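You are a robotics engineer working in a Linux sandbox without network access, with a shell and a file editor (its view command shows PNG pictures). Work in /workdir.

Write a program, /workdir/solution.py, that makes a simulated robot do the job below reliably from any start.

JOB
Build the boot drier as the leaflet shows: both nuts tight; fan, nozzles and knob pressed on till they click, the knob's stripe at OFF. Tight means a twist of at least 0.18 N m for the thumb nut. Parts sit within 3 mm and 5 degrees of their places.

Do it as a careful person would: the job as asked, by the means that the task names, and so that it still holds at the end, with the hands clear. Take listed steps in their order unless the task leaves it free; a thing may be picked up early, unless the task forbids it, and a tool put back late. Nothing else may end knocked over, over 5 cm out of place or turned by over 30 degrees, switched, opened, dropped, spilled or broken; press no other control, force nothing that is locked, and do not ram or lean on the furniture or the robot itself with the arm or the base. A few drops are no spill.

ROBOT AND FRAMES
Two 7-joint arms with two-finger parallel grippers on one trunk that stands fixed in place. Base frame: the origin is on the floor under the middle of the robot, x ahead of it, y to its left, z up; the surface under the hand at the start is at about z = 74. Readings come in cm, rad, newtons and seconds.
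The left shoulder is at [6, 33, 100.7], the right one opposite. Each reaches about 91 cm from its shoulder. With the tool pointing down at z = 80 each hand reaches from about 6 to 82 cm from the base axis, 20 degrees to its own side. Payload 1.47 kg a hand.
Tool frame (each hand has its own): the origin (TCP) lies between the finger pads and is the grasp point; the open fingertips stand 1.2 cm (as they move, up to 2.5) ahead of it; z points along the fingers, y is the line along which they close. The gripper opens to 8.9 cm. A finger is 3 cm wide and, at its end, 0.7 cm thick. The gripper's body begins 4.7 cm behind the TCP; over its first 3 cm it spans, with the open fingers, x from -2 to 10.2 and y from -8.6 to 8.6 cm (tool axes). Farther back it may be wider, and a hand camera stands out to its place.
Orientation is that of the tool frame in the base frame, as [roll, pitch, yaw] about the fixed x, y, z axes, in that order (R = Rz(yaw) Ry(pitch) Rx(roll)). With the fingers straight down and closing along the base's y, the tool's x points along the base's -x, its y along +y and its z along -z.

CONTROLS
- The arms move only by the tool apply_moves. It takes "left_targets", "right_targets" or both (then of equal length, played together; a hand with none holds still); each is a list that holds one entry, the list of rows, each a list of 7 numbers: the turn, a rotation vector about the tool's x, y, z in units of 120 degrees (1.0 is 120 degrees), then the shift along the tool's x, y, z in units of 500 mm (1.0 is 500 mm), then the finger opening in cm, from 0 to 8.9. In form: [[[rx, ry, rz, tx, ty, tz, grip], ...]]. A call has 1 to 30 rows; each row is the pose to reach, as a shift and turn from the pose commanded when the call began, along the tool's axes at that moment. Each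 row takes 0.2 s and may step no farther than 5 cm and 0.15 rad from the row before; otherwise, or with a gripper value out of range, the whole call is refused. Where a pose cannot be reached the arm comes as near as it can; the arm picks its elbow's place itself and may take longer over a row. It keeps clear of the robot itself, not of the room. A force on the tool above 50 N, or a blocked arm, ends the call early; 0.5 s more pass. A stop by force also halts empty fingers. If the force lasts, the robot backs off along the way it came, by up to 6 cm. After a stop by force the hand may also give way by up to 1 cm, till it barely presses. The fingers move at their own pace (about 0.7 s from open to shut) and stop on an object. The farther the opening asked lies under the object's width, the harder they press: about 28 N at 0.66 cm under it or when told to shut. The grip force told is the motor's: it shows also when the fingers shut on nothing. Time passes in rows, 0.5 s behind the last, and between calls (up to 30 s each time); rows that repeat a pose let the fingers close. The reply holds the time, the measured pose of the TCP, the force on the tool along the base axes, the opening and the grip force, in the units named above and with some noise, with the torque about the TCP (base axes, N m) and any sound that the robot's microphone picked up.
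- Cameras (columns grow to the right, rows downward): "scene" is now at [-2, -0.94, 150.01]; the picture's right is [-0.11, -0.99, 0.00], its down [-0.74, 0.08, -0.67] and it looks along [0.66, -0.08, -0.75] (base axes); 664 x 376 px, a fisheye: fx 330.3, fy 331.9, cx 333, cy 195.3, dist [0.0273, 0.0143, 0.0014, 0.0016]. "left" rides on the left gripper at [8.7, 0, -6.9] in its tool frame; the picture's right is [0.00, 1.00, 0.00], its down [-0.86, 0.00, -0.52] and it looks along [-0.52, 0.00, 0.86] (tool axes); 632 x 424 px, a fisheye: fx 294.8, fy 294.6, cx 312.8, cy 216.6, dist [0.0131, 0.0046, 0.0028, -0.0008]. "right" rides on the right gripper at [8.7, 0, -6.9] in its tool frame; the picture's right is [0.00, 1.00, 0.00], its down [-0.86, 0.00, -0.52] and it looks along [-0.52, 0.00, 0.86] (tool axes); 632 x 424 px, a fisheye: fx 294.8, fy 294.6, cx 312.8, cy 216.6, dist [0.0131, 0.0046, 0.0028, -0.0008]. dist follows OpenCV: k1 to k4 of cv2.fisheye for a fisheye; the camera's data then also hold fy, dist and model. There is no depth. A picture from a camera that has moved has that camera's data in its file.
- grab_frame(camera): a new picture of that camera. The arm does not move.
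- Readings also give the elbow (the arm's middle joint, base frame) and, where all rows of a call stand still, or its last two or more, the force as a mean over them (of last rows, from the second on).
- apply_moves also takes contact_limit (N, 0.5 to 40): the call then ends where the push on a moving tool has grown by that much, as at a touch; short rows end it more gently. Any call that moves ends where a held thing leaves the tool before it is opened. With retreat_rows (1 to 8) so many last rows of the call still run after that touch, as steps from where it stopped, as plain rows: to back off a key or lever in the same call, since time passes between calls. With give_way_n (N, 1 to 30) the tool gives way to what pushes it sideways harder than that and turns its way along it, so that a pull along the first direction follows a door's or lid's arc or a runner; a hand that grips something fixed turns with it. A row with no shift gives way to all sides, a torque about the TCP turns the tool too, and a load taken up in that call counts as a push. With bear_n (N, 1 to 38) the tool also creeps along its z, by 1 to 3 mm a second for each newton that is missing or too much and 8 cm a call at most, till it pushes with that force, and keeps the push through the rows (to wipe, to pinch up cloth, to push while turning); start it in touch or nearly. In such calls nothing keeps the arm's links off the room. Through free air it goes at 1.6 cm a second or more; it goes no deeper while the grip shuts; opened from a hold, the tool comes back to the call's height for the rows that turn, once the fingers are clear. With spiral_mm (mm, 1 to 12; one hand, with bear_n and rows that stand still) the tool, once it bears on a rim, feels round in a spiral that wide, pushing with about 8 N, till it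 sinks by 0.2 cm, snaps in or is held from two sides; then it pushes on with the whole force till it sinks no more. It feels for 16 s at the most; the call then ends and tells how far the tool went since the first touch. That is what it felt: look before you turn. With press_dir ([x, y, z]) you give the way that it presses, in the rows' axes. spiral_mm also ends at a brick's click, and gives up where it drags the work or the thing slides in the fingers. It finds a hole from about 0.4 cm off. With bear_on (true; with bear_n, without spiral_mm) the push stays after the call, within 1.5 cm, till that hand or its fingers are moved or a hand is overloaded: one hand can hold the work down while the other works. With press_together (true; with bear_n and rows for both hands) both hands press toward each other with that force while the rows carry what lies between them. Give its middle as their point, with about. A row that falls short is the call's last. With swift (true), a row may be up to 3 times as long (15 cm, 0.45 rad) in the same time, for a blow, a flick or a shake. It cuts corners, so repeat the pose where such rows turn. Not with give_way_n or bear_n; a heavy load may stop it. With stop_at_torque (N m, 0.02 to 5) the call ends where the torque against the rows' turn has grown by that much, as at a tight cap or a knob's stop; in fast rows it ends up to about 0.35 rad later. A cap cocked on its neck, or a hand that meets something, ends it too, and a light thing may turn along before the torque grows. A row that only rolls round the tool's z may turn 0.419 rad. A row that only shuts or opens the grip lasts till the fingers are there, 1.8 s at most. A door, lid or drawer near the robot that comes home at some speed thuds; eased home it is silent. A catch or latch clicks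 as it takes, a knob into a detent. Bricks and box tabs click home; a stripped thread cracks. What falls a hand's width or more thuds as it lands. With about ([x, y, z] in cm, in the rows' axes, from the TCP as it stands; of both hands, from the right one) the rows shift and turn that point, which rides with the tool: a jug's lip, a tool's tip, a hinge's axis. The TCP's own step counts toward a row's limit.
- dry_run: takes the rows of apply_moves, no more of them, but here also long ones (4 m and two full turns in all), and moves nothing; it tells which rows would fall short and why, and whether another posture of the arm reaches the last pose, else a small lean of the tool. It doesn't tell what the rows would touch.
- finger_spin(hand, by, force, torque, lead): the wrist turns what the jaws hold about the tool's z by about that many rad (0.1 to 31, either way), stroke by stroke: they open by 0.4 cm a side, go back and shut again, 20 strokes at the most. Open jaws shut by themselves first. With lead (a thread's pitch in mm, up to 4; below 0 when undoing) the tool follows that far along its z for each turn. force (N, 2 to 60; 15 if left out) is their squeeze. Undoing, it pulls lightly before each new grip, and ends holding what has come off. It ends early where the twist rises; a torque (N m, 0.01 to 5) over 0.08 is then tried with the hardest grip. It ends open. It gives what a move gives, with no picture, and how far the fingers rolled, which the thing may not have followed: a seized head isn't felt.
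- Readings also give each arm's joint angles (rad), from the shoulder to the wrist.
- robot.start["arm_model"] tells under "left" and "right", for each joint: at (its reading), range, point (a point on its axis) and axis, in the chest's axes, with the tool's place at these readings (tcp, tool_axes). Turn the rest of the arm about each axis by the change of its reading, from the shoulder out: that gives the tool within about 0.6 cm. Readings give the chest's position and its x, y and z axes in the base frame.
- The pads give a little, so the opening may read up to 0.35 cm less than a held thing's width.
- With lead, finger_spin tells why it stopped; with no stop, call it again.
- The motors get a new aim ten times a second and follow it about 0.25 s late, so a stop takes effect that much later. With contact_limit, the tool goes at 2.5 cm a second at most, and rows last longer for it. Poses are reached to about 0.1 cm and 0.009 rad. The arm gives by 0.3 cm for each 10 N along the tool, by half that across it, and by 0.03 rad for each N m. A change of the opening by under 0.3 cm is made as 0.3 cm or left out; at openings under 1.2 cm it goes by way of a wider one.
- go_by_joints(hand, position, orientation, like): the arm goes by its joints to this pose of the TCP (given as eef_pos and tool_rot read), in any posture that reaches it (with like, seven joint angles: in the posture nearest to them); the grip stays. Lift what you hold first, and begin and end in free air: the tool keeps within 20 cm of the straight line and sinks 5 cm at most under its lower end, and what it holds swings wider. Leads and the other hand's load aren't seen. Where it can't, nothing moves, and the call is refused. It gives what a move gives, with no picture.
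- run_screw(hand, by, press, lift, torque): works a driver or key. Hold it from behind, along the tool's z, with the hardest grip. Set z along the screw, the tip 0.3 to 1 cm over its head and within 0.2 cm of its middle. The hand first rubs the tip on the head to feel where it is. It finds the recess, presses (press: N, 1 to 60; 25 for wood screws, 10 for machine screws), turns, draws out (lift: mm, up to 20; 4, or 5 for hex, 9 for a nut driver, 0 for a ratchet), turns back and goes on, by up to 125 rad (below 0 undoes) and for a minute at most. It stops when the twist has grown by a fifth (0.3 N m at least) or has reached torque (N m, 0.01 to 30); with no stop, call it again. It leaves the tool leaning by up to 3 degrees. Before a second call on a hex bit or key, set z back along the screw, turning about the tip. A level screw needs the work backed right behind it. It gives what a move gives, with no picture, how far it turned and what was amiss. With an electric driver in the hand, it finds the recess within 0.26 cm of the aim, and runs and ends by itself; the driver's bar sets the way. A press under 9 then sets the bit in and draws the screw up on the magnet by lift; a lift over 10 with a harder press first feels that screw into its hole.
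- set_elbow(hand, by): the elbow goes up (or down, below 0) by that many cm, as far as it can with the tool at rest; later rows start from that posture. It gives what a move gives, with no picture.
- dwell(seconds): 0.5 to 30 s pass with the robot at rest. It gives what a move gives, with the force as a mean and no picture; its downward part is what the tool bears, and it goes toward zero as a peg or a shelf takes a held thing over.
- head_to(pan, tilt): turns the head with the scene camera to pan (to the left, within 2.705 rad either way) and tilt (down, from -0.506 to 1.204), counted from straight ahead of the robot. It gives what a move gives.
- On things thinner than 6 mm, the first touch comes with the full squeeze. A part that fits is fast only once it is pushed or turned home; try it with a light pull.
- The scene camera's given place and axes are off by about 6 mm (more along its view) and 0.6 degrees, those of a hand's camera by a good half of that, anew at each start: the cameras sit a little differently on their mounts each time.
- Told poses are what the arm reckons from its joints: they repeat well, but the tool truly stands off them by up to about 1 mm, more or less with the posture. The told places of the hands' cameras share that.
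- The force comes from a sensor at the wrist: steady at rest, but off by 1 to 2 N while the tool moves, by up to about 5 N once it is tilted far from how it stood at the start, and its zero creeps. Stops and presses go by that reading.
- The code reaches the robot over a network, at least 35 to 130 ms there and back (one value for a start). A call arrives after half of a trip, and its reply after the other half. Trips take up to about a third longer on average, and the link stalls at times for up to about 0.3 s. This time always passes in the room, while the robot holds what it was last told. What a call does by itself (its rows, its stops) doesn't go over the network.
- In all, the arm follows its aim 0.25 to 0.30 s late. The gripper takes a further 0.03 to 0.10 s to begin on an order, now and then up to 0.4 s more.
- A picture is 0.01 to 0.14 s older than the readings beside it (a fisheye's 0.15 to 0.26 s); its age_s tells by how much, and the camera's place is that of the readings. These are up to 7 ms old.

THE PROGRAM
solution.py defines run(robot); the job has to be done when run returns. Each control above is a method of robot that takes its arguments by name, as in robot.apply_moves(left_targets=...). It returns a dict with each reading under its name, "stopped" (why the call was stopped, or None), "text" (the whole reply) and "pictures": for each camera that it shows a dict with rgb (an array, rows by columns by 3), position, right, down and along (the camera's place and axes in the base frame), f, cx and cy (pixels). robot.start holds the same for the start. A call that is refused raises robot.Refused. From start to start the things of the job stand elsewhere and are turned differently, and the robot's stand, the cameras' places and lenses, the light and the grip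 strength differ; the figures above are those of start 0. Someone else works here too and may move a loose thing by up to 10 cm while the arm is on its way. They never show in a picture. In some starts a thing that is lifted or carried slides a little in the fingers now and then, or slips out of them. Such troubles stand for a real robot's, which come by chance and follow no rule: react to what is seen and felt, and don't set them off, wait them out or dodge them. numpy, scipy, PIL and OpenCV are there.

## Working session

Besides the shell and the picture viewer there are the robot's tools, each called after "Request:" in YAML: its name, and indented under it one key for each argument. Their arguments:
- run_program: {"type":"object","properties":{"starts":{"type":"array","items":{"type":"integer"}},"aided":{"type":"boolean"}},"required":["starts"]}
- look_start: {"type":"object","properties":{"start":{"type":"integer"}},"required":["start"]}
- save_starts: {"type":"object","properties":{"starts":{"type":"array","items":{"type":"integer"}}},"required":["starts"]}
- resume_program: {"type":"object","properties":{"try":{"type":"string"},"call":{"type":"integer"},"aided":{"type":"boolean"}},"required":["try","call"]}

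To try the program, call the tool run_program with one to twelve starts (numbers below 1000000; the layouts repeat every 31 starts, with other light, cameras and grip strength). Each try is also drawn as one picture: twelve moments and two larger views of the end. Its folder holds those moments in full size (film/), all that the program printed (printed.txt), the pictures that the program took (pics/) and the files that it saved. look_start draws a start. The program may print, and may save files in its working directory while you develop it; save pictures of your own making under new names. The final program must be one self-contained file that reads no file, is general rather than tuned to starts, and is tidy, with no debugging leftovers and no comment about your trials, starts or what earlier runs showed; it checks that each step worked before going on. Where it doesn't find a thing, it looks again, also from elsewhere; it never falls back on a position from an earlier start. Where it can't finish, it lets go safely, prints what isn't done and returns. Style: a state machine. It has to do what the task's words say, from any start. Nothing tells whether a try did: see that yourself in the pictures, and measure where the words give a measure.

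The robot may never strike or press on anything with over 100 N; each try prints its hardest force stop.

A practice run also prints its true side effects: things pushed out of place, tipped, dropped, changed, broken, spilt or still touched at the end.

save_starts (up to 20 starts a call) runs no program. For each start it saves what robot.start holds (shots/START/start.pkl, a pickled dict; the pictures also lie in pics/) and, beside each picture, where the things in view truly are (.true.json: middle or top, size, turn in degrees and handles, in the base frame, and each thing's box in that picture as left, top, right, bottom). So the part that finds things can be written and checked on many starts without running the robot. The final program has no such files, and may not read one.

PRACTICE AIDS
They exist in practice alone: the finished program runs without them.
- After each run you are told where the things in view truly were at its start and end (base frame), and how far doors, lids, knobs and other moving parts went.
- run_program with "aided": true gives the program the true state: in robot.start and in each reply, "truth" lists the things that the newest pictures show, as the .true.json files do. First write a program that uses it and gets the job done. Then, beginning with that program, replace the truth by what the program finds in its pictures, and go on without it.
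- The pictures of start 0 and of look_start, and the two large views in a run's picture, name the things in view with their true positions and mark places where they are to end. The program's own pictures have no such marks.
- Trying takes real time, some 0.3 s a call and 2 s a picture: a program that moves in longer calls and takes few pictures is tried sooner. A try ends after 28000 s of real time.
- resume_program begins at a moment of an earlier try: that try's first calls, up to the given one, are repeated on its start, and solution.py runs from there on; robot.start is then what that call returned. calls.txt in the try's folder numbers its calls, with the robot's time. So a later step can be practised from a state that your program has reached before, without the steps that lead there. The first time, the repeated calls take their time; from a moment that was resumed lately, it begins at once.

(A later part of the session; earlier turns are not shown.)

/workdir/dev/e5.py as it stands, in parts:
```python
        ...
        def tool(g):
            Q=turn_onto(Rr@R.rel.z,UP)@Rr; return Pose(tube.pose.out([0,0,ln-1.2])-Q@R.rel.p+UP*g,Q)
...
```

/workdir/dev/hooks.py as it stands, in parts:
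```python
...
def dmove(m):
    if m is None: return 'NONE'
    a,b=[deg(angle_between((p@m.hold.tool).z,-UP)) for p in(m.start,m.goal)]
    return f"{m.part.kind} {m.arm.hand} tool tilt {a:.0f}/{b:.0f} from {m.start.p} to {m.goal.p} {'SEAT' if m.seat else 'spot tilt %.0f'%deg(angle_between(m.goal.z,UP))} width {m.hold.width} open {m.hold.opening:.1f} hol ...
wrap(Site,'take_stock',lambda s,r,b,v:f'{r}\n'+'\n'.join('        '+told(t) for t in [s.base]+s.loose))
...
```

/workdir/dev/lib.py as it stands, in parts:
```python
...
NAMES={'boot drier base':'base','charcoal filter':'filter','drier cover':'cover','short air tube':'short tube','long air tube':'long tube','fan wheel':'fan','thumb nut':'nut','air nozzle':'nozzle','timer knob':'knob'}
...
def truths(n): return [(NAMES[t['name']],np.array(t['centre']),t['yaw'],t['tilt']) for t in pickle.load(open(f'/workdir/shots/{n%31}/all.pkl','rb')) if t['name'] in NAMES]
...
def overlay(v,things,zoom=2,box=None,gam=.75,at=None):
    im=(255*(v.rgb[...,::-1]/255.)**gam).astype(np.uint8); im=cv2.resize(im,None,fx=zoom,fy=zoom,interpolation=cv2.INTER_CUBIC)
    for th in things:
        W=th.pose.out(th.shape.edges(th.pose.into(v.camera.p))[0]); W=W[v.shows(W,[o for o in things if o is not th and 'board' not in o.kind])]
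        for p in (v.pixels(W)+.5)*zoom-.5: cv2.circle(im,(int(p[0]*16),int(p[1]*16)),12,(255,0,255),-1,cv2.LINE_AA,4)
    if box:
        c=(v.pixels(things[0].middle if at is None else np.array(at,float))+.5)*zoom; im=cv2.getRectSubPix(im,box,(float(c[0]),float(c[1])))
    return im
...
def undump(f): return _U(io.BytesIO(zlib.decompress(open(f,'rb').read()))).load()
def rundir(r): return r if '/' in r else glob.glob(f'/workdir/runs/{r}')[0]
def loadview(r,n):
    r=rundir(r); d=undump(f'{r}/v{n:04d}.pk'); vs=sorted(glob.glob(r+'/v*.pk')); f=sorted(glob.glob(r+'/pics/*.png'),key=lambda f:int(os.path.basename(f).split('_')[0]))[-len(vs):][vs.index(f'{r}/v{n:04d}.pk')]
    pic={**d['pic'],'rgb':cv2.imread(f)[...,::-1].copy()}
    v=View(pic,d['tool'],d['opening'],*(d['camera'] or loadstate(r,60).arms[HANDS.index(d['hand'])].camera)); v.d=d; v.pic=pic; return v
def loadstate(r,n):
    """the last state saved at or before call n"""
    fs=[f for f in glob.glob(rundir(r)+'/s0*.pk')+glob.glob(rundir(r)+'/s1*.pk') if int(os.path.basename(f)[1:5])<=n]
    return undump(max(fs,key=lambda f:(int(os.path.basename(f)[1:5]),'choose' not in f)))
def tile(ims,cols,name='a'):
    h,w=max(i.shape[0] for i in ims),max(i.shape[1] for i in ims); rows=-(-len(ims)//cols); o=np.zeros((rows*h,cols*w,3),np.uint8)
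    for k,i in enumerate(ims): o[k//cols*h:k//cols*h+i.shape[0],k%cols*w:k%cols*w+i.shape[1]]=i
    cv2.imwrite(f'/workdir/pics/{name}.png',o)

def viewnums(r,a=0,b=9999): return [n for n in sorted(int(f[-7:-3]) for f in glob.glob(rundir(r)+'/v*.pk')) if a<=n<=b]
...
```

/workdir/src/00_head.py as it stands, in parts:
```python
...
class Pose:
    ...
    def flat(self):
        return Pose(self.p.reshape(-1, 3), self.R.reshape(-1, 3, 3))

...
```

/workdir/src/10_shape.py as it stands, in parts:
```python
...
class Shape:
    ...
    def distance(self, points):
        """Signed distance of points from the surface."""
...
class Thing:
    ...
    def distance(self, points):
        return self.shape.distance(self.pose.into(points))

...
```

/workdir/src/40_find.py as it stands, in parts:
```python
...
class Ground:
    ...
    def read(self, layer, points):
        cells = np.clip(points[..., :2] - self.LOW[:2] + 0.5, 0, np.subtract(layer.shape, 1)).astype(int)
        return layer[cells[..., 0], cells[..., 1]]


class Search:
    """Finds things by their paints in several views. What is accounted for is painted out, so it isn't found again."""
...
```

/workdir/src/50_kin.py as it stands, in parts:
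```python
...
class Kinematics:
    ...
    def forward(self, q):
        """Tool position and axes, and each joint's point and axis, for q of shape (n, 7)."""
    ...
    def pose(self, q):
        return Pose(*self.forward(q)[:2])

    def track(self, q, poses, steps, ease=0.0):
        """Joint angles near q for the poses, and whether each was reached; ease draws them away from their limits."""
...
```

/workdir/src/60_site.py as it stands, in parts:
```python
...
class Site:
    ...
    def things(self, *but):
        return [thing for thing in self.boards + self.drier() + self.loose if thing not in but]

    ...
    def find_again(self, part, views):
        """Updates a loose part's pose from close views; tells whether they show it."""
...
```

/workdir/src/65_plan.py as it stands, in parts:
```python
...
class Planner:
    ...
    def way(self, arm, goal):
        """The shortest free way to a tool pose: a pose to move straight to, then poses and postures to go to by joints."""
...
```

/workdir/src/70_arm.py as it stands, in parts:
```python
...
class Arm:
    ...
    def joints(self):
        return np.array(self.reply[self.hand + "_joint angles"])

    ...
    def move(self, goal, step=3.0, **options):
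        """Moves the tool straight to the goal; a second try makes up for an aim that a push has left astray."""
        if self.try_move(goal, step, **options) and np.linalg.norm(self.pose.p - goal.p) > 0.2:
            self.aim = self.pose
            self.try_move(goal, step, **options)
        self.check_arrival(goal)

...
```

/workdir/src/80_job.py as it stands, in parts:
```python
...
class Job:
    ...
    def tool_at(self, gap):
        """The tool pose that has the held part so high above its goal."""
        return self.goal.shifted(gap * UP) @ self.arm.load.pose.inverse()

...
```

View /workdir/runs/018_start7/film.png

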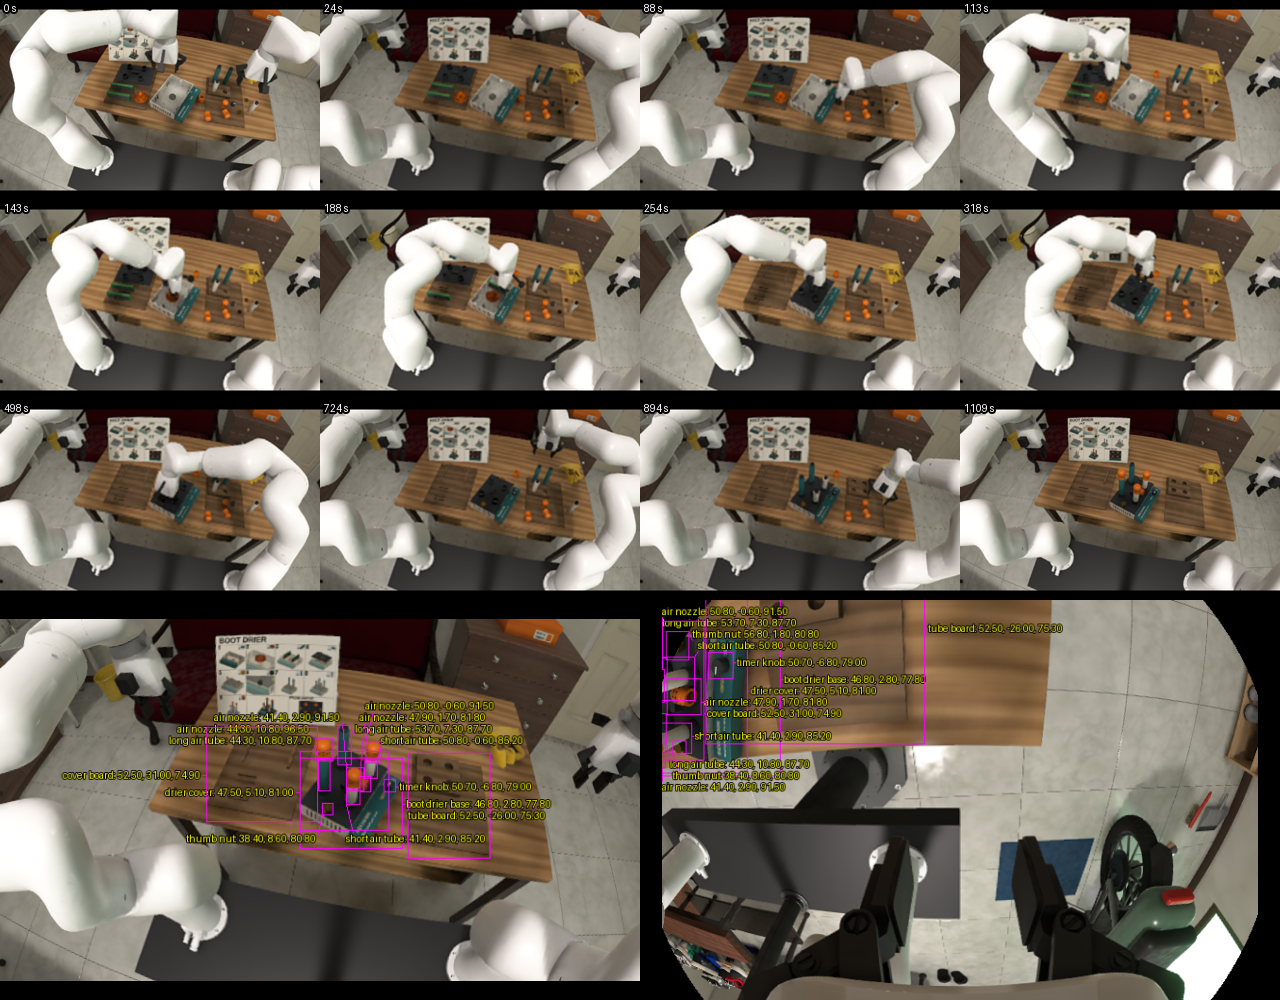

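```bash
cd /workdir; sed -n '/^== pick #385/,/^== set_down/p' runs/018_start7/log.txt | cut -c1-170; cat src/50_kin.py; python3 - <<'E'
exec(open('dev/lib.py').read())
r=rundir('018_start7')
f=sorted(glob.glob(r+'/s039*')); print(f)
j=undump([x for x in f if 'carry' in x][0]); arm=j.move.arm; j.goal=j.move.goal
goal=j.tool_at(0.8+2.5)
leave,stops=j.planner.way(arm,goal)
print(arm.pose.p,leave.p,[(p.p,q) for p,q in stops])
q0=arm.kinematics.track(arm.joints[None],leave.flat(),15)[0][0]
noz=[s for s in j.site.seats if s.kind=='nozzle' and s.filled]
for p,q in stops:
    Q=np.linspace(q0,q,13); tcp,_,J,_=arm.kinematics.forward(Q); T=arm.kinematics.pose(Q)
    for k in range(13):
        line=J[k,3]+np.linspace(0,1,20)[:,None]*(J[k,5]-J[k,3]); line2=J[k,5]+np.linspace(0,1,20)[:,None]*(tcp[k]-J[k,5])
        print(tcp[k],'elbow',J[k,3],'wrist',J[k,5],'fore %.1f hand %.1f'%(min(n.distance(line).min() for n in noz),min(n.distance(line2).min() for n in noz)))
    q0=q
E
```

```text
== pick #385 1025s cpu 182 wall 2721
      #386 1033s go_by r  p[ 37.98 -46.02 110.1 ] F[-0.4  0.1  0.4] w4.79   
      #387 1036s go_by l  p[67.38 -0.78 81.63] F[-0.2 -0.4  0.3] w4.76   
      #388 1037s apply l {'contact_limit': 8} p[67.38 -0.73 79.61] F[-0.3 -0.3  0.3] w4.76   
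    confirm [0.0s] True sup [0.7, 0.7] moved [ 0.09  0.06 -0.  ] nozzle [67.07 -6.91 76.4 ] tilt 179.8 yaw -93.7 | err [-0.03 -0.01 -0.  ] true tilt 180 yaw 57.0
      #390 1040s apply l {'contact_limit': 6} p[67.14 -5.41 76.86] F[-0.3 -0.4  0.1] w4.76   
      #391 1042s apply l  p[67.14 -5.39 76.86] F[-0.4 -0.4 -0.1] w3.6   
      #392 1044s apply l {'contact_limit': 15} p[67.12 -5.42 79.84] F[-0.6 -0.3  0.1] w3.6   
== carry #392 1044s cpu 182 wall 2753
      #393 1045s apply l  p[67.14 -5.37 83.87] F[-0.3 -0.5  0.2] w3.6   
      #394 1051s go_by l  p[ 43.26 -21.61  89.52] F[-0.2 -0.6 -0.1] w3.6 {'heard': 'pop'}  
      #395 1055s apply l {'contact_limit': 8} p[ 43.2  -21.62  81.52] F[-0.1 -0.5  0.1] w3.6   
    refit_load [0.6s] sup 0.72 best 0.72 shift [-0.02  0.02  0.05] turn [ 0.   -0.03  0.  ] nozzle [ 43.   -22.08  79.96] tilt 90.1 yaw 0.6 | err [-0.   -0.08 -0.04] true
      #397 1057s apply l {'contact_limit': 6} p[ 43.17 -21.56  79.07] F[-0.3 -0.6  0.4] w3.6   
== set_down #397 1057s cpu 183 wall 2792
# ---------------------------------------------------------------- the arms

class Kinematics:
    """Forward and inverse kinematics of one arm, for many poses at once."""

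    def __init__(self, model, chest, chest_axes):
        C = np.array(chest_axes, float).T
        points = np.array(model["point"], float) @ C.T + chest
        axes = unit(np.array(model["axis"], float) @ C.T)
        tcp = C @ np.array(model["tcp"], float) + chest
        tool = Rotation.from_matrix(C @ np.array(model["tool_axes"], float).T).as_matrix()
        for j in range(6, -1, -1):
            R = turn(-model["at"][j] * axes[j])
            points[j + 1:] = (points[j + 1:] - points[j]) @ R.T + points[j]
            axes[j + 1:] = axes[j + 1:] @ R.T
            tcp, tool = R @ (tcp - points[j]) + points[j], R @ tool
        self.points, self.axes, self.tcp, self.tool = points, axes, tcp, tool
        self.cross = np.cross(np.eye(3)[None], axes[:, None])
        self.low, self.high = np.array(model["range"], float).T

    def forward(self, q):
        """Tool position and axes, and each joint's point and axis, for q of shape (n, 7)."""
        R = np.broadcast_to(np.eye(3), (len(q), 3, 3))
        at, points, axes = np.broadcast_to(self.points[0], (len(q), 3)), [], []
        for j in range(7):
            points.append(at)
            axes.append(R @ self.axes[j])
            K = self.cross[j]
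            R = R @ (np.eye(3) + np.sin(q[:, j, None, None]) * K + (1 - np.cos(q[:, j, None, None])) * (K @ K))
            at = at + R @ ((self.points[j + 1] if j < 6 else self.tcp) - self.points[j])
        return at, R @ self.tool, np.stack(points, 1), np.stack(axes, 1)

    def pose(self, q):
        return Pose(*self.forward(q)[:2])

    def track(self, q, poses, steps, ease=0.0):
        """Joint angles near q for the poses, and whether each was reached; ease draws them away from their limits."""
        for k in range(steps + 1):
            at, axes_now, points, axes = self.forward(q)
            error = np.hstack([(poses.p - at) / 25, turn_vector(poses.R @ axes_now.transpose(0, 2, 1))])
            if k == steps:
                return q, np.abs(error).max(1) < 0.004
            J = np.concatenate([np.cross(axes, at[:, None] - points) / 25, axes], 2).transpose(0, 2, 1)
            inverse = J.transpose(0, 2, 1) @ np.linalg.inv(J @ J.transpose(0, 2, 1) + 0.002 * np.eye(6))
            step = (inverse @ error[..., None])[..., 0]
            if ease and k < steps - 6:
                pull = 2 * (np.maximum(self.low + 0.5 - q, 0) - np.maximum(q - self.high + 0.5, 0))
                pull[:, 2] -= 0.6 * q[:, 2]
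                step += ease * (pull - (inverse @ (J @ pull[..., None]))[..., 0])
            step *= np.minimum(1, 0.5 / (np.abs(step).max(1, keepdims=True) + 1e-9))
            q = np.clip(q + step, self.low + 0.05, self.high - 0.05)

    def solve(self, poses):
        """An elbow-up posture for each pose, and whether it reaches it."""
        out = poses.backed(20).p - self.points[0]
        q = np.tile([0, 0.35, 0, 1.5, 0, 1.3, 0.0], (len(poses), 1))
        ahead = self.forward(q[:1])[0][0] - self.points[0]
        q[:, 0] = self.axes[0][2] * (np.arctan2(out[:, 1], out[:, 0]) - np.arctan2(ahead[1], ahead[0]))
        _, now, _, axes = self.forward(q)
        x = (turn_onto(poses.z, now[:, :, 2]) @ poses.R)[:, :, 0]
        q[:, 6] = np.arctan2((np.cross(now[:, :, 0], x) * axes[:, 6]).sum(1), (now[:, :, 0] * x).sum(1))
        return self.track(np.clip(q, self.low + 0.1, self.high - 0.1), poses, 24, 0.6)

    def strain(self, q):
        """What speaks against postures: joints near their limits, an elbow or a wrist that is nearly straight."""
        spare = np.minimum(q - self.low, self.high - q) - np.where(q > 0, (0, 0, 0, 0.25, 0, 0.5, 0), (0, 0, 0, 0, 0, 0.25, 0))
        strain = 8 * np.exp(-spare / 0.15).sum(1) + 4 * np.exp((0.62 - q[:, 3]) / 0.15) + np.exp(-np.abs(q[:, 5]) / 0.15)
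        return np.where((spare.min(1) > 0.1) & (q[:, 3] > 0.62), strain + q ** 2 @ (0, 0, 1, 0, 0.05, 0, 0.03), np.inf)


['/workdir/runs/018_start7/s0392_carry.pk', '/workdir/runs/018_start7/s0397_set_down.pk', '/workdir/runs/018_start7/s0398_release.pk']
[67.12 -5.42 79.84] [67.12 -5.42 83.84] [(array([ 43.21, -21.58,  89.52]), array([ 0.86,  0.57, -0.02,  1.58,  0.65,  0.86,  1.63]))]
[67.12 -5.42 83.84] elbow [ 31.55  25.25 113.86] wrist [61.65 14.53 99.3 ] fore 8.1 hand 7.7
[65.17 -7.38 84.12] elbow [ 30.76  24.19 114.68] wrist [ 60.47  12.17 100.32] fore 6.2 hand 5.9
[63.19 -9.21 84.42] elbow [ 29.91  23.2  115.48] wrist [ 59.17   9.89 101.33] fore 4.8 hand 4.2
[ 61.19 -10.91  84.77] elbow [ 29.    22.28 116.27] wrist [ 57.75   7.71 102.33] fore 4.3 hand 3.4
[ 59.19 -12.48  85.15] elbow [ 28.03  21.43 117.04] wrist [ 56.22   5.62 103.32] fore 4.7 hand 4.0
[ 57.18 -13.95  85.57] elbow [ 27.01  20.67 117.8 ] wrist [ 54.6    3.65 104.29] fore 5.9 hand 4.9
[ 55.18 -15.3   86.02] elbow [ 25.96  19.98 118.55] wrist [ 52.88   1.78 105.25] fore 7.7 hand 5.3
[ 53.17 -16.56  86.52] elbow [ 24.87  19.39 119.27] wrist [ 51.08   0.02 106.2 ] fore 9.7 hand 6.4
[ 51.17 -17.73  87.05] elbow [ 23.75  18.88 119.98] wrist [ 49.21  -1.62 107.13] fore 11.9 hand 8.0
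[ 49.17 -18.81  87.61] elbow [ 22.61  18.46 120.67] wrist [ 47.26  -3.13 108.04] fore 14.2 hand 9.8
[ 47.18 -19.81  88.21] elbow [ 21.46  18.13 121.35] wrist [ 45.26  -4.52 108.94] fore 16.0 hand 11.8
[ 45.19 -20.73  88.85] elbow [ 20.31  17.9  122.  ] wrist [ 43.2   -5.78 109.81] fore 17.6 hand 13.8
[ 43.21 -21.58  89.52] elbow [ 19.15  17.75 122.63] wrist [ 41.1   -6.91 110.67] fore 18.8 hand 15.8
```

```bash
cd /workdir; f(){ grep -E "^== (survey|tighten|recover|finish)|build_in|set_aside|slide|put_down|SNAG|find_again.*False|confirm.*False" runs/018_start$1/log.txt | sed -e 's/  */ /g; s/ wall.*//; s/ width / w/; s/ holdcost / c/; s/ hold p.*//; s/tool tilt //' | cut -c1-150; }; echo 15; f 15 | tail -14; echo 3; f 3
```

```text
15
 build_in [0.1s] NONE
 set_aside [0.3s] NONE
 build_in [0.1s] NONE
!! SNAG there is no way to build in the filter
== recover #195 418s cpu 200
== survey #196 423s cpu 200
 slide [0.1s] NONE
 build_in [0.1s] NONE
 set_aside [0.1s] NONE
 build_in [0.1s] NONE
 set_aside [0.5s] NONE
 build_in [0.1s] NONE
!! SNAG there is no way to build in the filter
== recover #230 506s cpu 250
3
== survey #0 0s cpu 1
 set_aside [2.2s] nozzle right 0/0 from [ 47.23 -17.71 75.8 ] to [ 66.8 -53.42 75.8 ] spot tilt 90 w4.8 open 6.0 c1.4
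 slide [0.1s] NONE
 build_in [0.4s] fan left 0/0 from [45.39 16.35 74.9 ] to [54.61 -2.93 75.8 ] SEAT w1.78 open 3.0 c0.0
 build_in [0.5s] filter left 0/0 from [47.9 31.92 74.9 ] to [54.44 3.18 74.89] SEAT w1.4 open 2.6 c2.1
 build_in [2.2s] filter left 30/60 from [31.52 38.05 74.71] to [37.95 44.04 81.05] spot tilt 90 w4.45 open 5.7 c2.1
 build_in [0.2s] filter left 45/45 from [38.02 44.02 81.05] to [54.38 -9.21 74.91] SEAT w1.4 open 2.6 c0.0
 build_in [0.1s] cover left 0/0 from [59.73 26.15 75.7 ] to [54.45 -2.99 79.62] SEAT w1.3 open 2.5 c0.0
 build_in [2.1s] nut right 0/0 from [ 63.19 -42.79 74.9 ] to [ 54.32 -12.89 80.75] SEAT w2.54 open 3.7 c0.0
== tighten #186 367s cpu 101
 build_in [2.3s] nut right 0/0 from [ 42.49 -47.37 74. ] to [54.51 6.68 80.73] SEAT w2.54 open 3.7 c0.0
== tighten #211 560s cpu 110
 build_in [0.5s] knob right 0/0 from [ 47.43 -47.64 74. ] to [ 44.08 -10.06 77.94] SEAT w2.68 open 3.9 c0.0
 build_in [1.8s] long tube right 0/0 from [ 63.93 -23.62 74.9 ] to [58.54 -8.2 80.03] SEAT w2.78 open 4.0 c0.0
 build_in [1.0s] long tube right 0/0 from [ 63.96 -30.44 74.9 ] to [58.65 1.93 80.03] SEAT w2.78 open 4.0 c0.0
 build_in [1.3s] short tube right 0/0 from [ 56.97 -23.49 74.9 ] to [50. -7.98 80.03] SEAT w2.78 open 4.0 c0.0
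 build_in [6.9s] short tube right 15/90 from [ 31.44 -22.83 75.39] to [ 65. -36. 74.9] spot tilt 0 w2.78 open 4.0 c0.6
 confirm [0.1s] False sup [0.21, 0.21] moved [0. 0. 0.] short tube [ 31.48 -27.93 75.39] tilt 90.0 yaw 0.5 | err [-20.72 -3.13 -4.61] true tilt 0 yaw 
 build_in [0.7s] short tube right 33/60 from [ 31.83 -23.25 76.29] to [50.16 1.93 80.01] SEAT w2.78 open 4.0 c0.6
 confirm [0.1s] False sup [0.22, 0.22] moved [0. 0. 0.] short tube [ 31.97 -28.34 76.29] tilt 90.0 yaw 1.5 | err [-20.23 -3.54 -3.71] true tilt 0 yaw 
 build_in [0.8s] short tube left 15/90 from [31.39 23.28 75.39] to [50.16 1.93 80.01] SEAT w2.78 open 4.0 c0.6
 confirm [0.1s] False sup [0.22, 0.22] moved [0. 0. 0.] short tube [31.36 28.38 75.39] tilt 90.0 yaw 0.3 | err [-18.74 36.38 -9.81] true tilt 0 yaw 45
```

```bash
cd /workdir; f(){ grep -E "^== (survey|tighten|recover|finish)|build_in|set_aside|slide|put_down|SNAG|find_again.*False|confirm.*False" runs/018_start$1/log.txt | sed -e 's/  */ /g; s/ wall.*//; s/ width / w/; s/ holdcost / c/; s/ hold p.*//; s/tool tilt //' | cut -c1-150; };  f 0; grep -B8 -A3 "SNAG.*fell short" runs/018_start0/log.txt | tail -12 | cut -c1-250
```

```text
== survey #0 0s cpu 1
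 set_aside [8.8s] short tube right 13/60 from [ 59.99 -19.6 76.14] to [ 59. -55. 74.] spot tilt 0 w2.78 open 4.0 c0.6
 slide [0.1s] NONE
 build_in [0.4s] fan right 0/0 from [46.62 16.56 74.9 ] to [49.71 -2.04 75.8 ] SEAT w1.78 open 3.0 c0.0
!! SNAG the right arm fell short
== recover #68 152s cpu 76
== survey #69 153s cpu 76
 slide [0.1s] NONE
 build_in [0.3s] filter left 0/0 from [49.15 35.06 74.9 ] to [49.75 4.09 74.9 ] SEAT w1.4 open 2.6 c2.1
 build_in [1.4s] filter left 25/60 from [39.72 30.83 75.14] to [44.29 21.58 81.95] spot tilt 90 w4.45 open 5.7 c1.6
 build_in [0.2s] filter left 60/30 from [44.33 21.43 81.95] to [49.66 -8.31 74.88] SEAT w1.4 open 2.6 c0.0
 build_in [0.2s] cover left 0/0 from [65.01 26.08 75.7 ] to [49.7 -2.05 79.59] SEAT w1.3 open 2.5 c0.0
 build_in [2.5s] nut right 11/15 from [ 52.51 -43.73 74.2 ] to [ 49.64 -11.94 80.71] SEAT w2.54 open 3.7 c1.5
== tighten #214 438s cpu 165
 build_in [2.2s] nut right 8/15 from [ 77.36 -51.37 73.99] to [49.85 7.57 80.76] SEAT w2.54 open 3.7 c2.7
 confirm [0.1s] False sup [0.25, 0.25] moved [0. 0. 0.] nut [ 77.1 -51.52 74.68] tilt 23.3 yaw 31.6 | err [12. -7.12 -0.52] true tilt 90 yaw 178.0
 build_in [1.9s] nut right 8/15 from [ 77.35 -51.42 73.99] to [49.85 7.57 80.76] SEAT w2.54 open 3.7 c2.7
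 confirm [0.0s] False sup [0.21, 0.21] moved [0. 0. 0.] nut [ 77.11 -51.58 74.68] tilt 23.3 yaw -145.7 | err [12.01 -7.18 -0.52] true tilt 90 yaw 178.
 build_in [1.1s] nut right 10/15 from [ 77.44 -51.44 73.85] to [49.85 7.57 80.76] SEAT w2.54 open 3.7 c2.7
 confirm [0.1s] False sup [0.25, 0.25] moved [0. 0. 0.] nut [ 77.19 -51.62 74.53] tilt 24.5 yaw 35.6 | err [12.09 -7.22 -0.67] true tilt 90 yaw 178.0
 build_in [1.6s] nut right 10/15 from [ 77.42 -51.45 73.85] to [49.85 7.57 80.76] SEAT w2.54 open 3.7 c2.7
 confirm [0.1s] False sup [0.18, 0.18] moved [0. 0. 0.] nut [ 77.14 -51.59 74.53] tilt 24.5 yaw -154.2 | err [12.04 -7.19 -0.67] true tilt 90 yaw 178.
 build_in [8.2s] nut right 10/15 from [ 77.5 -51.45 73.85] to [49.85 7.57 80.76] SEAT w2.54 open 3.7 c2.7
 confirm [0.1s] False sup [0.19, 0.18] moved [0. 0. 0.] nut [ 77.22 -51.59 74.53] tilt 24.5 yaw -153.7 | err [12.12 -7.19 -0.67] true tilt 90 yaw 178.
 build_in [7.5s] nut right 10/15 from [ 77.4 -51.46 73.85] to [49.85 7.57 80.76] SEAT w2.54 open 3.7 c2.7
 confirm [0.0s] False sup [0.25, 0.25] moved [0. 0. 0.] nut [ 77.13 -51.61 74.53] tilt 24.5 yaw 30.3 | err [12.03 -7.21 -0.67] true tilt 90 yaw 178.0
 build_in [7.2s] nut right 15/15 from [ 77.04 -51.6 74. ] to [49.85 7.57 80.76] SEAT w2.54 open 3.7 c2.7
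 confirm [0.1s] False sup [0.19, 0.19] moved [0. 0. 0.] nut [ 77.04 -51.6 74.75] tilt 0.0 yaw -164.5 | err [11.94 -7.2 -0.45] true tilt 90 yaw 178.0
 build_in [7.4s] nut right 7/15 from [ 77.4 -51.49 73.81] to [49.85 7.57 80.76] SEAT w2.54 open 3.7 c2.7
 confirm [0.1s] False sup [0.25, 0.24] moved [0. 0. 0.] nut [ 77.15 -51.62 74.5 ] tilt 22.4 yaw 27.2 | err [12.05 -7.22 -0.7 ] true tilt 90 yaw 178.0
 build_in [9.1s] nut right 6/30 from [ 77.47 -51.27 74.23] to [49.85 7.57 80.76] SEAT w2.54 open 3.7 c1.2
 confirm [0.0s] False sup [0.2, 0.2] moved [0. 0. 0.] nut [ 77.13 -51.55 74.84] tilt 35.7 yaw 38.5 | err [12.03 -7.15 -0.36] true tilt 90 yaw 178.0
 build_in [7.3s] nut right 6/30 from [ 77.43 -51.31 74.23] to [49.85 7.57 80.76] SEAT w2.54 open 3.7 c1.2
 confirm [0.0s] False sup [0.18, 0.18] moved [0. 0. 0.] nut [ 77.08 -51.56 74.84] tilt 35.7 yaw -144.6 | err [11.98 -7.16 -0.36] true tilt 90 yaw 178.
 build_in [1.0s] NONE
 set_aside [0.4s] NONE
 build_in [0.9s] NONE
!! SNAG there is no way to build in the nut
== recover #312 882s cpu 284
== survey #313 891s cpu 284
 slide [0.1s] NONE
 build_in [10.5s] nut right 30/60 from [ 65.04 -43.75 75.27] to [49.8 7.63 80.75] SEAT w2.54 open 3.7 c0.0
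== tighten #363 1012s cpu 341
 build_in [0.5s] knob right 0/0 from [ 49.46 -39.06 74.9 ] to [59.83 4.71 77.92] SEAT w2.68 open 3.9 c0.0
!! SNAG the right arm fell short
== recover #398 1226s cpu 347
== survey #399 1228s cpu 347
 build_in [2.3s] long tube right 0/0 from [ 68.85 -30.56 74.9 ] to [45.38 -7.17 80.05] SEAT w2.78 open 4.0 c0.0
 build_in [1.5s] long tube right 0/0 from [ 68.88 -23.65 74.9 ] to [45.43 2.75 80.05] SEAT w2.78 open 4.0 c0.0
 build_in [1.7s] short tube right 0/0 from [ 59.09 -54.94 74. ] to [53.7 -7.42 80.04] SEAT w2.78 open 4.0 c0.0
 build_in [1.3s] short tube right 0/0 from [ 48.15 -48.54 74. ] to [53.84 2.69 80.04] SEAT w2.78 open 4.0 c0.0
!! SNAG the right arm fell short
== recover #497 1444s cpu 415
== survey #498 1446s cpu 415
 build_in [1.2s] short tube right 0/0 from [ 48.11 -48.5 74. ] to [53.85 2.7 80.05] SEAT w2.78 open 4.0 c0.0
 build_in [5.0s] nozzle right 0/0 from [ 52.94 -23.04 74.9 ] to [53.72 -7.31 89.05] SEAT w3.6 open 4.8 c0.0
 build_in [3.5s] nozzle right 0/0 from [ 45.96 -23.03 74.9 ] to [53.82 2.7 89.05] SEAT w3.6 open 4.8 c0.0
 build_in [2.4s] nozzle right 15/75 from [ 50.93 -28.58 76.7 ] to [45.33 -7.24 94.05] SEAT w3.6 open 4.8 c0.4
      #494 1439s apply r  p[53.92 -7.44 88.36] F[-0.5 -0.5  0.9] w3.95   
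      #495 1441s apply r  p[54.26 -7.89 93.83] F[-0.6 -0.5  0.7] w3.95   
== verify #495 1441s cpu 413 wall 3625
    confirm [0.2s] True sup [0.66, 0.66] moved [-0.02  0.01 -0.01] covered base [52.08 -2.29 78.24] tilt 0.1 yaw 89.3 | err [ 0.07 -0.09] true tilt 0 yaw 90.0
    seen_height [0.4s] 0.17 sup [0.66, 0.66, 0.62, 0.63, 0.51, 0.52] short tube [53.73 -7.31 85.14] tilt 0.1 yaw 89.3 | err [ 0.03 -0.11 -0.06] true tilt 0 yaw -145.0
    build_in [1.3s] short tube right tool tilt 0/0 from [ 48.15 -48.54  74.  ] to [53.84  2.69 80.04] SEAT width 2.78 open 4.0 holdcost 0.0 hold p [-0.    0.    8.18]
== pick #496 1441s cpu 415 wall 3629
      #497 1444s apply r  p[54.48 -8.35 95.86] F[-0.3 -0.3  1. ] w3.95   
!! SNAG the right arm fell short
== recover #497 1444s cpu 415 wall 3632
      #498 1446s apply r {'contact_limit': 10} p[54.66 -8.68 98.9 ] F[-0.6 -0.5  1. ] w3.95   
== survey #498 1446s cpu 415 wall 3636
```

```bash
cd /workdir; grep -A16 "take_stock" runs/018_start3/log.txt | cut -c1-130 | head -18; grep -c "== inspect" runs/018_start3/log.txt; grep "find_again.*short" runs/018_start3/log.txt | cut -c1-150 | awk 'NR<8 || NR%8==0'; python3 - <<'E'
exec(open('dev/lib.py').read())
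print([t for t in truths(3) if t[0]=='short tube'])
r='018_start3'; j=loadstate(r,40)
ims=[overlay(loadview(r,n),j.site.loose,1) for n in viewnums(r,0,30)]
ns=viewnums(r,400); j=loadstate(r,ns[3])
tile([ims[6],ims[9]]+[overlay(loadview(r,n),j.site.loose,1) for n in ns[2:4]],2)
E
```

```text
    take_stock [56.1s] True
        base [52.11 -2.93 77.8 ] tilt 0.0 yaw -90.1 | err [0.11 0.07] true tilt 0 yaw -90.0
        cover [59.87 26.21 77.15] tilt 0.0 yaw 92.6 | err [0.17 0.01 0.05] true tilt 0 yaw 93.0
        long tube [ 64.08 -23.49  82.5 ] tilt 0.0 yaw -154.4 | err [0.08 0.01 0.  ] true tilt 0 yaw -90.0
        long tube [ 64.05 -30.48  82.5 ] tilt 0.0 yaw 92.5 | err [0.05 0.02 0.  ] true tilt 0 yaw -90.0
        fan [45.52 16.39 76.6 ] tilt 0.0 yaw 126.0 | err [0.12 0.09 0.  ] true tilt 0 yaw 178.0
        filter [48.08 32.08 77.13] tilt 0.0 yaw -0.9 | err [0.18 0.08 0.03] true tilt 0 yaw -1.0
        filter [33.76 38.26 74.71] tilt 90.0 yaw -81.9 | err [0.06 0.16 0.01] true tilt 90 yaw -8.0
        nozzle [ 46.38 -37.    76.7 ] tilt 90.0 yaw 74.8 | err [ 0.08  0.1  -0.  ] true tilt 90 yaw -10.0
        nozzle [ 48.08 -29.91  77.3 ] tilt 0.0 yaw 84.0 | err [0.08 0.09 0.  ] true tilt 0 yaw -90.0
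        nozzle [ 38.37 -24.08  76.7 ] tilt 90.0 yaw -115.4 | err [ 0.07  0.12 -0.  ] true tilt 90 yaw 148.0
        nozzle [ 49.6  -16.98  75.8 ] tilt 90.0 yaw -77.4 | err [0.1  0.12 0.1 ] true tilt 90 yaw 104.0
        short tube [ 52.31 -24.7   80.  ] tilt 0.0 yaw 146.0 | err [0.11 0.1  0.  ] true tilt 0 yaw 147.0
        short tube [ 57.11 -23.43  80.  ] tilt 0.0 yaw 109.0 | err [0.11 0.07 0.  ] true tilt 0 yaw -90.0
        nut [ 63.29 -42.73  75.65] tilt 0.0 yaw -3.9 | err [0.09 0.07 0.05] true tilt 0 yaw 93.0
        nut [ 42.51 -47.26  74.75] tilt 0.0 yaw -107.9 | err [0.11 0.14 0.05] true tilt 0 yaw -30.0
        knob [ 47.49 -47.53  75.01] tilt 0.0 yaw -76.1 | err [0.09 0.07 0.01] true tilt 0 yaw -78.0
75
    find_again [3.5s] True moved [-19.62 -13.01  -3.71] short tube [ 32.69 -37.71  76.29] tilt 90.0 yaw 5.0 | err [-19.51 -12.91  -3.71] true tilt 0 y
    find_again [5.0s] True moved [-1.25  8.68 -0.9 ] short tube [ 31.45 -29.03  75.39] tilt 90.0 yaw 0.9 | err [-20.75  -4.23  -4.61] true tilt 0 yaw 
    find_again [5.9s] True moved [0.03 1.1  0.  ] short tube [ 31.48 -27.93  75.39] tilt 90.0 yaw -176.1 | err [-20.72  -3.13  -4.61] true tilt 0 yaw 
    find_again [1.9s] True moved [-0.13 -0.06 -0.  ] short tube [ 56.97 -23.49  80.  ] tilt 0.0 yaw 89.7 | err [-0.03  0.01  0.  ] true tilt 0 yaw -90
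    find_again [7.5s] True moved [ -0.08 -11.22   0.  ] short tube [ 31.4  -39.15  75.39] tilt 90.0 yaw -176.9 | err [-20.8  -14.35  -4.61] true tilt 
    find_again [6.6s] True moved [0.09 7.78 0.  ] short tube [ 31.49 -31.37  75.39] tilt 90.0 yaw 4.1 | err [-20.71  -6.57  -4.61] true tilt 0 yaw 147
    find_again [8.5s] True moved [-0.04  5.13 -0.  ] short tube [ 31.45 -26.23  75.39] tilt 90.0 yaw 1.8 | err [-20.75  -1.43  -4.61] true tilt 0 yaw 
    find_again [10.8s] True moved [0.86 7.4  2.63] short tube [ 32.31 -18.83  78.01] tilt 152.1 yaw 15.3 | err [-19.89   5.97  -1.99] true tilt 0 yaw 
    find_again [5.0s] True moved [-2.49 13.16  1.7 ] short tube [28.77  6.36 77.09] tilt 90.0 yaw 0.8 | err [-21.33  14.36  -8.11] true tilt 0 yaw 45.
    find_again [6.4s] True moved [ 2.31 12.87 -0.9 ] short tube [31.09 23.92 75.39] tilt 90.0 yaw 0.5 | err [-19.01  31.92  -9.81] true tilt 0 yaw 45.
    find_again [10.7s] True moved [-0.78 11.99 -2.74] short tube [31.36 27.24 75.39] tilt 90.0 yaw -16.8 | err [-18.74  35.24  -9.81] true tilt 0 yaw 
    find_again [7.6s] True moved [ 0.05 -1.69  0.  ] short tube [31.36 28.38 75.39] tilt 90.0 yaw -179.7 | err [-18.74  36.38  -9.81] true tilt 0 yaw 
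    find_again [5.5s] True moved [ 0.04 -5.35  0.  ] short tube [31.41 27.28 75.39] tilt 90.0 yaw -178.4 | err [-18.69  35.28  -9.81] true tilt 0 yaw 
    find_again [6.5s] True moved [ 0.   -5.23 -0.  ] short tube [31.39 26.48 75.39] tilt 90.0 yaw 179.9 | err [-18.71  34.48  -9.81] true tilt 0 yaw 4
    find_again [11.9s] True moved [1.64 2.3  4.39] short tube [33.05 32.57 79.78] tilt 144.2 yaw 9.6 | err [-17.05  40.57  -5.42] true tilt 0 yaw 45.0
[('short tube', array([ 52.2, -24.8,  80. ]), 147.0, 0), ('short tube', array([ 57. , -23.5,  80. ]), -90.0, 0)]
```

View /workdir/pics/a.png

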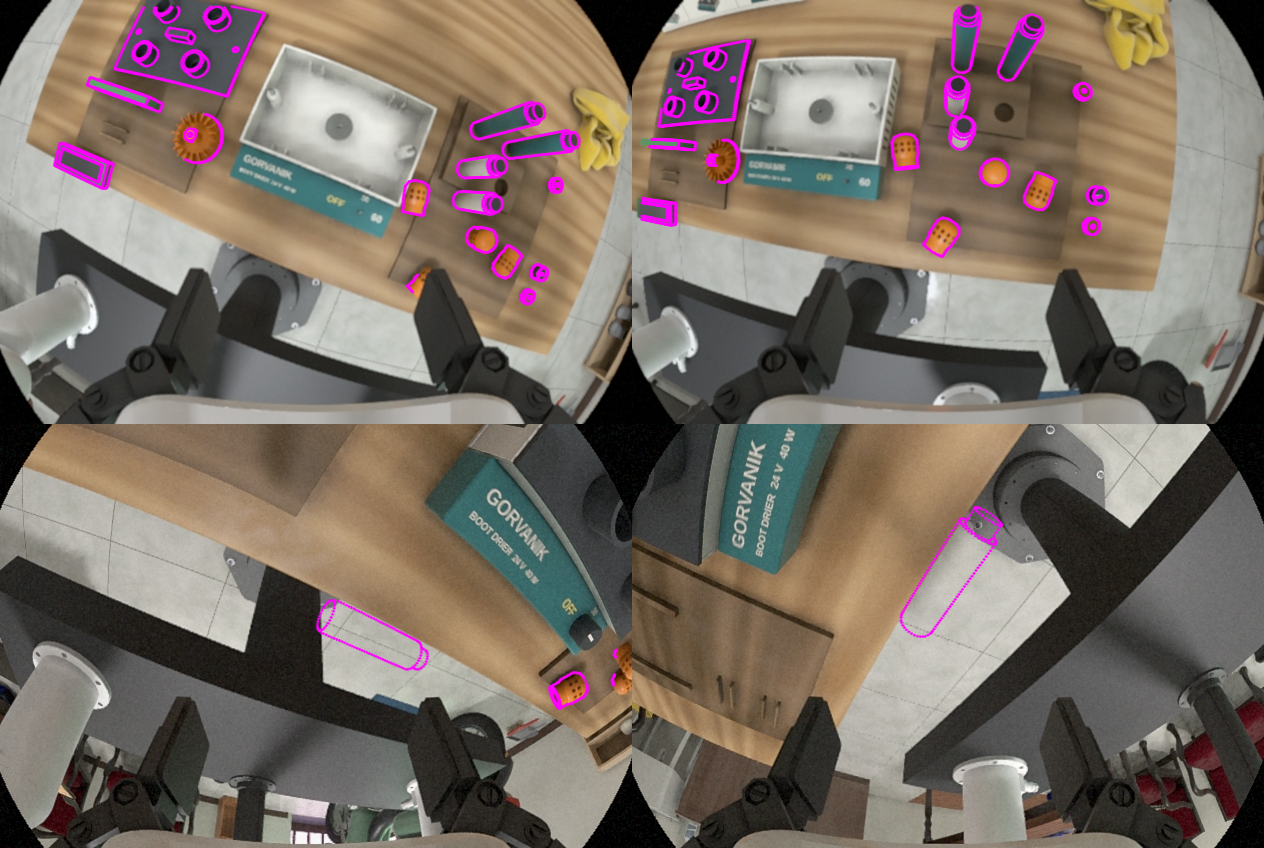

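```bash
cd /workdir; cat dev/reg.py; cat > dev/stat.py <<'E'
import sys
exec(open('/workdir/dev/lib.py').read())
_fit=fit; LAST=[0]
def fit(*a,**k):
    LAST[0]=_fit(*a,**k); return LAST[0]
_ref=Search.refined
def refined(s,thing,tilt):
    v,t=_ref(s,thing,tilt); t.info=(round(v,2),round(LAST[0],2)); return v,t
Search.refined=refined
_find=Search.find; FOUND=[]
def find(s,*a):
    r=_find(s,*a); FOUND[:]=r; return r
Search.find=find
for r in sorted(glob.glob('/workdir/runs/'+sys.argv[1]))[int(sys.argv[2])::2]:
    fs=sorted(glob.glob(r+'/s*_inspect.pk')); seen=collections.Counter()
    for f in fs:
        n=int(os.path.basename(f)[1:5]); j=undump(f); seen[j.part.kind]+=1
        if seen[j.part.kind]>6: continue
        ns=viewnums(r,n+1)[:2]
        if len(ns)<2: continue
        V=[loadview(r,k) for k in ns]; before=j.part.middle; ok=j.site.find_again(j.part,V)
        T=[np.array(t['centre']) for v in V for t in v.d['truth'] if NAMES.get(t['name'])==j.part.kind]
        e=min([np.linalg.norm(t-j.part.middle) for t in T]+[99])
        print(os.path.basename(r),n,j.part.kind,ok and FOUND[0].info,'err %.2f moved %.1f'%(e,np.linalg.norm(before-j.part.middle)),flush=True)
E
(python3 dev/stat.py '018_*' 0 > /tmp/st0.txt & python3 dev/stat.py '018_*' 1 > /tmp/st1.txt; wait); cat /tmp/st0.txt /tmp/st1.txt | python3 -c "
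import sys,re,collections
D=collections.defaultdict(list)
for l in sys.stdin:
    m=re.search(r'\d+ ([a-z ]+) \((?:np.float\d+\()?([\d.]+)\)?, (?:np.float\d+\()?([\d.]+)\)?\) err ([\d.]+)',l)
    if not m or float(m[4])>.4: print(l.strip()); continue
    D[m[1]].append((float(m[2]),float(m[3])))
for k,v in D.items(): print(k,len(v),'values',sorted(x[0] for x in v)[:6],'support',sorted(x[1] for x in v)[:6])
"
```

```text
"""regression of inspect (find_again) and refit_load on logged runs: reg.py inspect|load glob [kinds]"""
exec(open('/workdir/dev/lib.py').read())
def err(t,truth):
    T=[x for x in truth or [] if NAMES.get(x['name'])==t.kind]
    if not T: return 0,0,''
    x=min(T,key=lambda x:np.linalg.norm(np.array(x['centre'])-t.middle)); mine=np.degrees(angle_between(t.pose.z,UP)); tilt=x['tilt']
    if t.kind=='filter': mine=min(mine,180-mine); tilt=min(tilt,180-tilt)
    dy=(np.degrees(t.pose.yaw)-x['yaw']+180)%360-180 if t.kind=='knob' and tilt<20 else 0
    e=np.linalg.norm(t.middle-x['centre'])
    return e,max(abs(mine-tilt),2*abs(dy)),f'{t.kind} {t.middle} err {e:.2f} tilt {mine:.0f}/{tilt} dyaw {dy:.1f}'
mode=sys.argv[1]; kinds=sys.argv[3].split(',') if len(sys.argv)>3 else None; n=0; t0=time.time()
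for r in sorted(glob.glob('/workdir/runs/'+sys.argv[2])):
    S=sorted(glob.glob(r+'/s[01]*.pk')); calls=sorted({int(os.path.basename(f)[1:5]) for f in S})
    for f in S:
        c=int(os.path.basename(f)[1:5]); nxt=min([x for x in calls if x>c]+[9999]); ns=viewnums(r,c+1,nxt)
        if mode=='inspect' and f.endswith('inspect.pk') and len(ns)==2:
            j=undump(f)
            if kinds and j.part.kind not in kinds: continue
            V=[loadview(r,k) for k in ns]; ok=j.site.find_again(j.part,V); e,a,s=err(j.part,V[1].d['truth']); n+=1
            if e>.3 or a>4 or not ok: print(r[14:],c,ok,s)
        if mode=='load' and f.endswith('carry.pk') and ns:
            j=undump(f)
            if kinds and j.arm.part.kind not in kinds: continue
            for k in ns:
                v=loadview(r,k); e,a,s=err(j.refit_load(v),v.d['truth']); n+=1
                if e>.3 or a>3: print(r[14:],k,s)
print(n,'cases',round(time.time()-t0),'s')
018_start0 194 nut (np.float64(0.34), 0.25) err 13.94 moved 0.4
018_start0 227 nut (np.float64(0.35), 0.25) err 14.00 moved 0.1
018_start0 235 nut (np.float64(0.35), 0.26) err 14.10 moved 0.2
018_start0 243 nut (np.float64(0.33), 0.24) err 14.04 moved 0.1
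018_start20 173 nut (np.float64(0.58), 0.47) err 0.52 moved 0.4
018_start20 354 short tube (np.float64(0.37), 0.27) err 15.37 moved 15.4
018_start20 364 short tube (np.float64(0.35), 0.2) err 16.59 moved 16.5
018_start20 368 short tube (np.float64(0.32), 0.21) err 29.32 moved 19.9
018_start20 372 short tube (np.float64(0.34), 0.25) err 19.42 moved 19.3
018_start3 290 short tube (np.float64(0.46), 0.43) err 23.38 moved 23.5
018_start3 296 short tube (np.float64(0.39), 0.28) err 21.62 moved 9.0
018_start3 300 short tube (np.float64(0.36), 0.28) err 21.43 moved 4.8
018_start3 330 short tube (np.float64(0.4), 0.28) err 29.85 moved 18.5
018_start3 335 short tube (np.float64(0.38), 0.26) err 22.21 moved 7.8
018_start8 141 filter False err 27.14 moved 0.0
short tube 16 values [0.27, 0.38, 0.39, 0.41, 0.41, 0.43] support [0.55, 0.55, 0.57, 0.58, 0.59, 0.6]
fan 10 values [0.69, 0.75, 0.75, 0.77, 0.77, 0.81] support [0.67, 0.68, 0.68, 0.68, 0.68, 0.69]
filter 29 values [0.63, 0.64, 0.66, 0.66, 0.67, 0.68] support [0.51, 0.53, 0.55, 0.55, 0.55, 0.57]
cover 10 values [0.72, 0.79, 0.8, 0.8, 0.82, 0.83] support [0.57, 0.59, 0.6, 0.61, 0.62, 0.62]
nut 13 values [0.37, 0.41, 0.49, 0.63, 0.64, 0.65] support [0.49, 0.53, 0.61, 0.63, 0.64, 0.66]
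knob 7 values [0.56, 0.6, 0.63, 0.65, 0.65, 0.66] support [0.62, 0.66, 0.67, 0.68, 0.68, 0.7]
long tube 14 values [0.34, 0.39, 0.43, 0.49, 0.49, 0.5] support [0.55, 0.55, 0.56, 0.58, 0.59, 0.6]
nozzle 31 values [0.73, 0.76, 0.8, 0.8, 0.81, 0.81] support [0.62, 0.66, 0.68, 0.68, 0.68, 0.68]
```

```bash
cd /workdir; python3 - <<'E'
exec(open('dev/lib.py').read())
r='018_start15'
ns=viewnums(r,130,160); print(ns)
j=loadstate(r,160)
for t in j.site.things(): print(t.kind,t.middle,t.pose.z,t.pose.R[:,1]) if t.kind in('filter','base','cover','cover board') else 0
vs=[loadview(r,n) for n in ns]; vs=[v for v in vs if v.tool.p[2]<100]
tile([overlay(v,[t for t in j.site.loose if t.kind=='filter'],1) for v in vs[:4]],2)
E
```

```text
[130, 133, 135, 137, 139, 142, 148, 150, 155, 158, 160]
cover board [67.83 36.09 74.95] [-0. -0.  1.] [0. 1. 0.]
base [63.2   9.78 77.81] [-0.  0.  1.] [ 0.01  1.   -0.  ]
filter [57.04 12.37 77.12] [-0.  0.  1.] [ 0.01  1.   -0.  ]
cover [74.63 40.35 77.15] [ 0. -0.  1.] [ 1.    0.05 -0.  ]
filter [59.07 22.27 75.26] [0.   0.95 0.32] [-1.  0. -0.]
```

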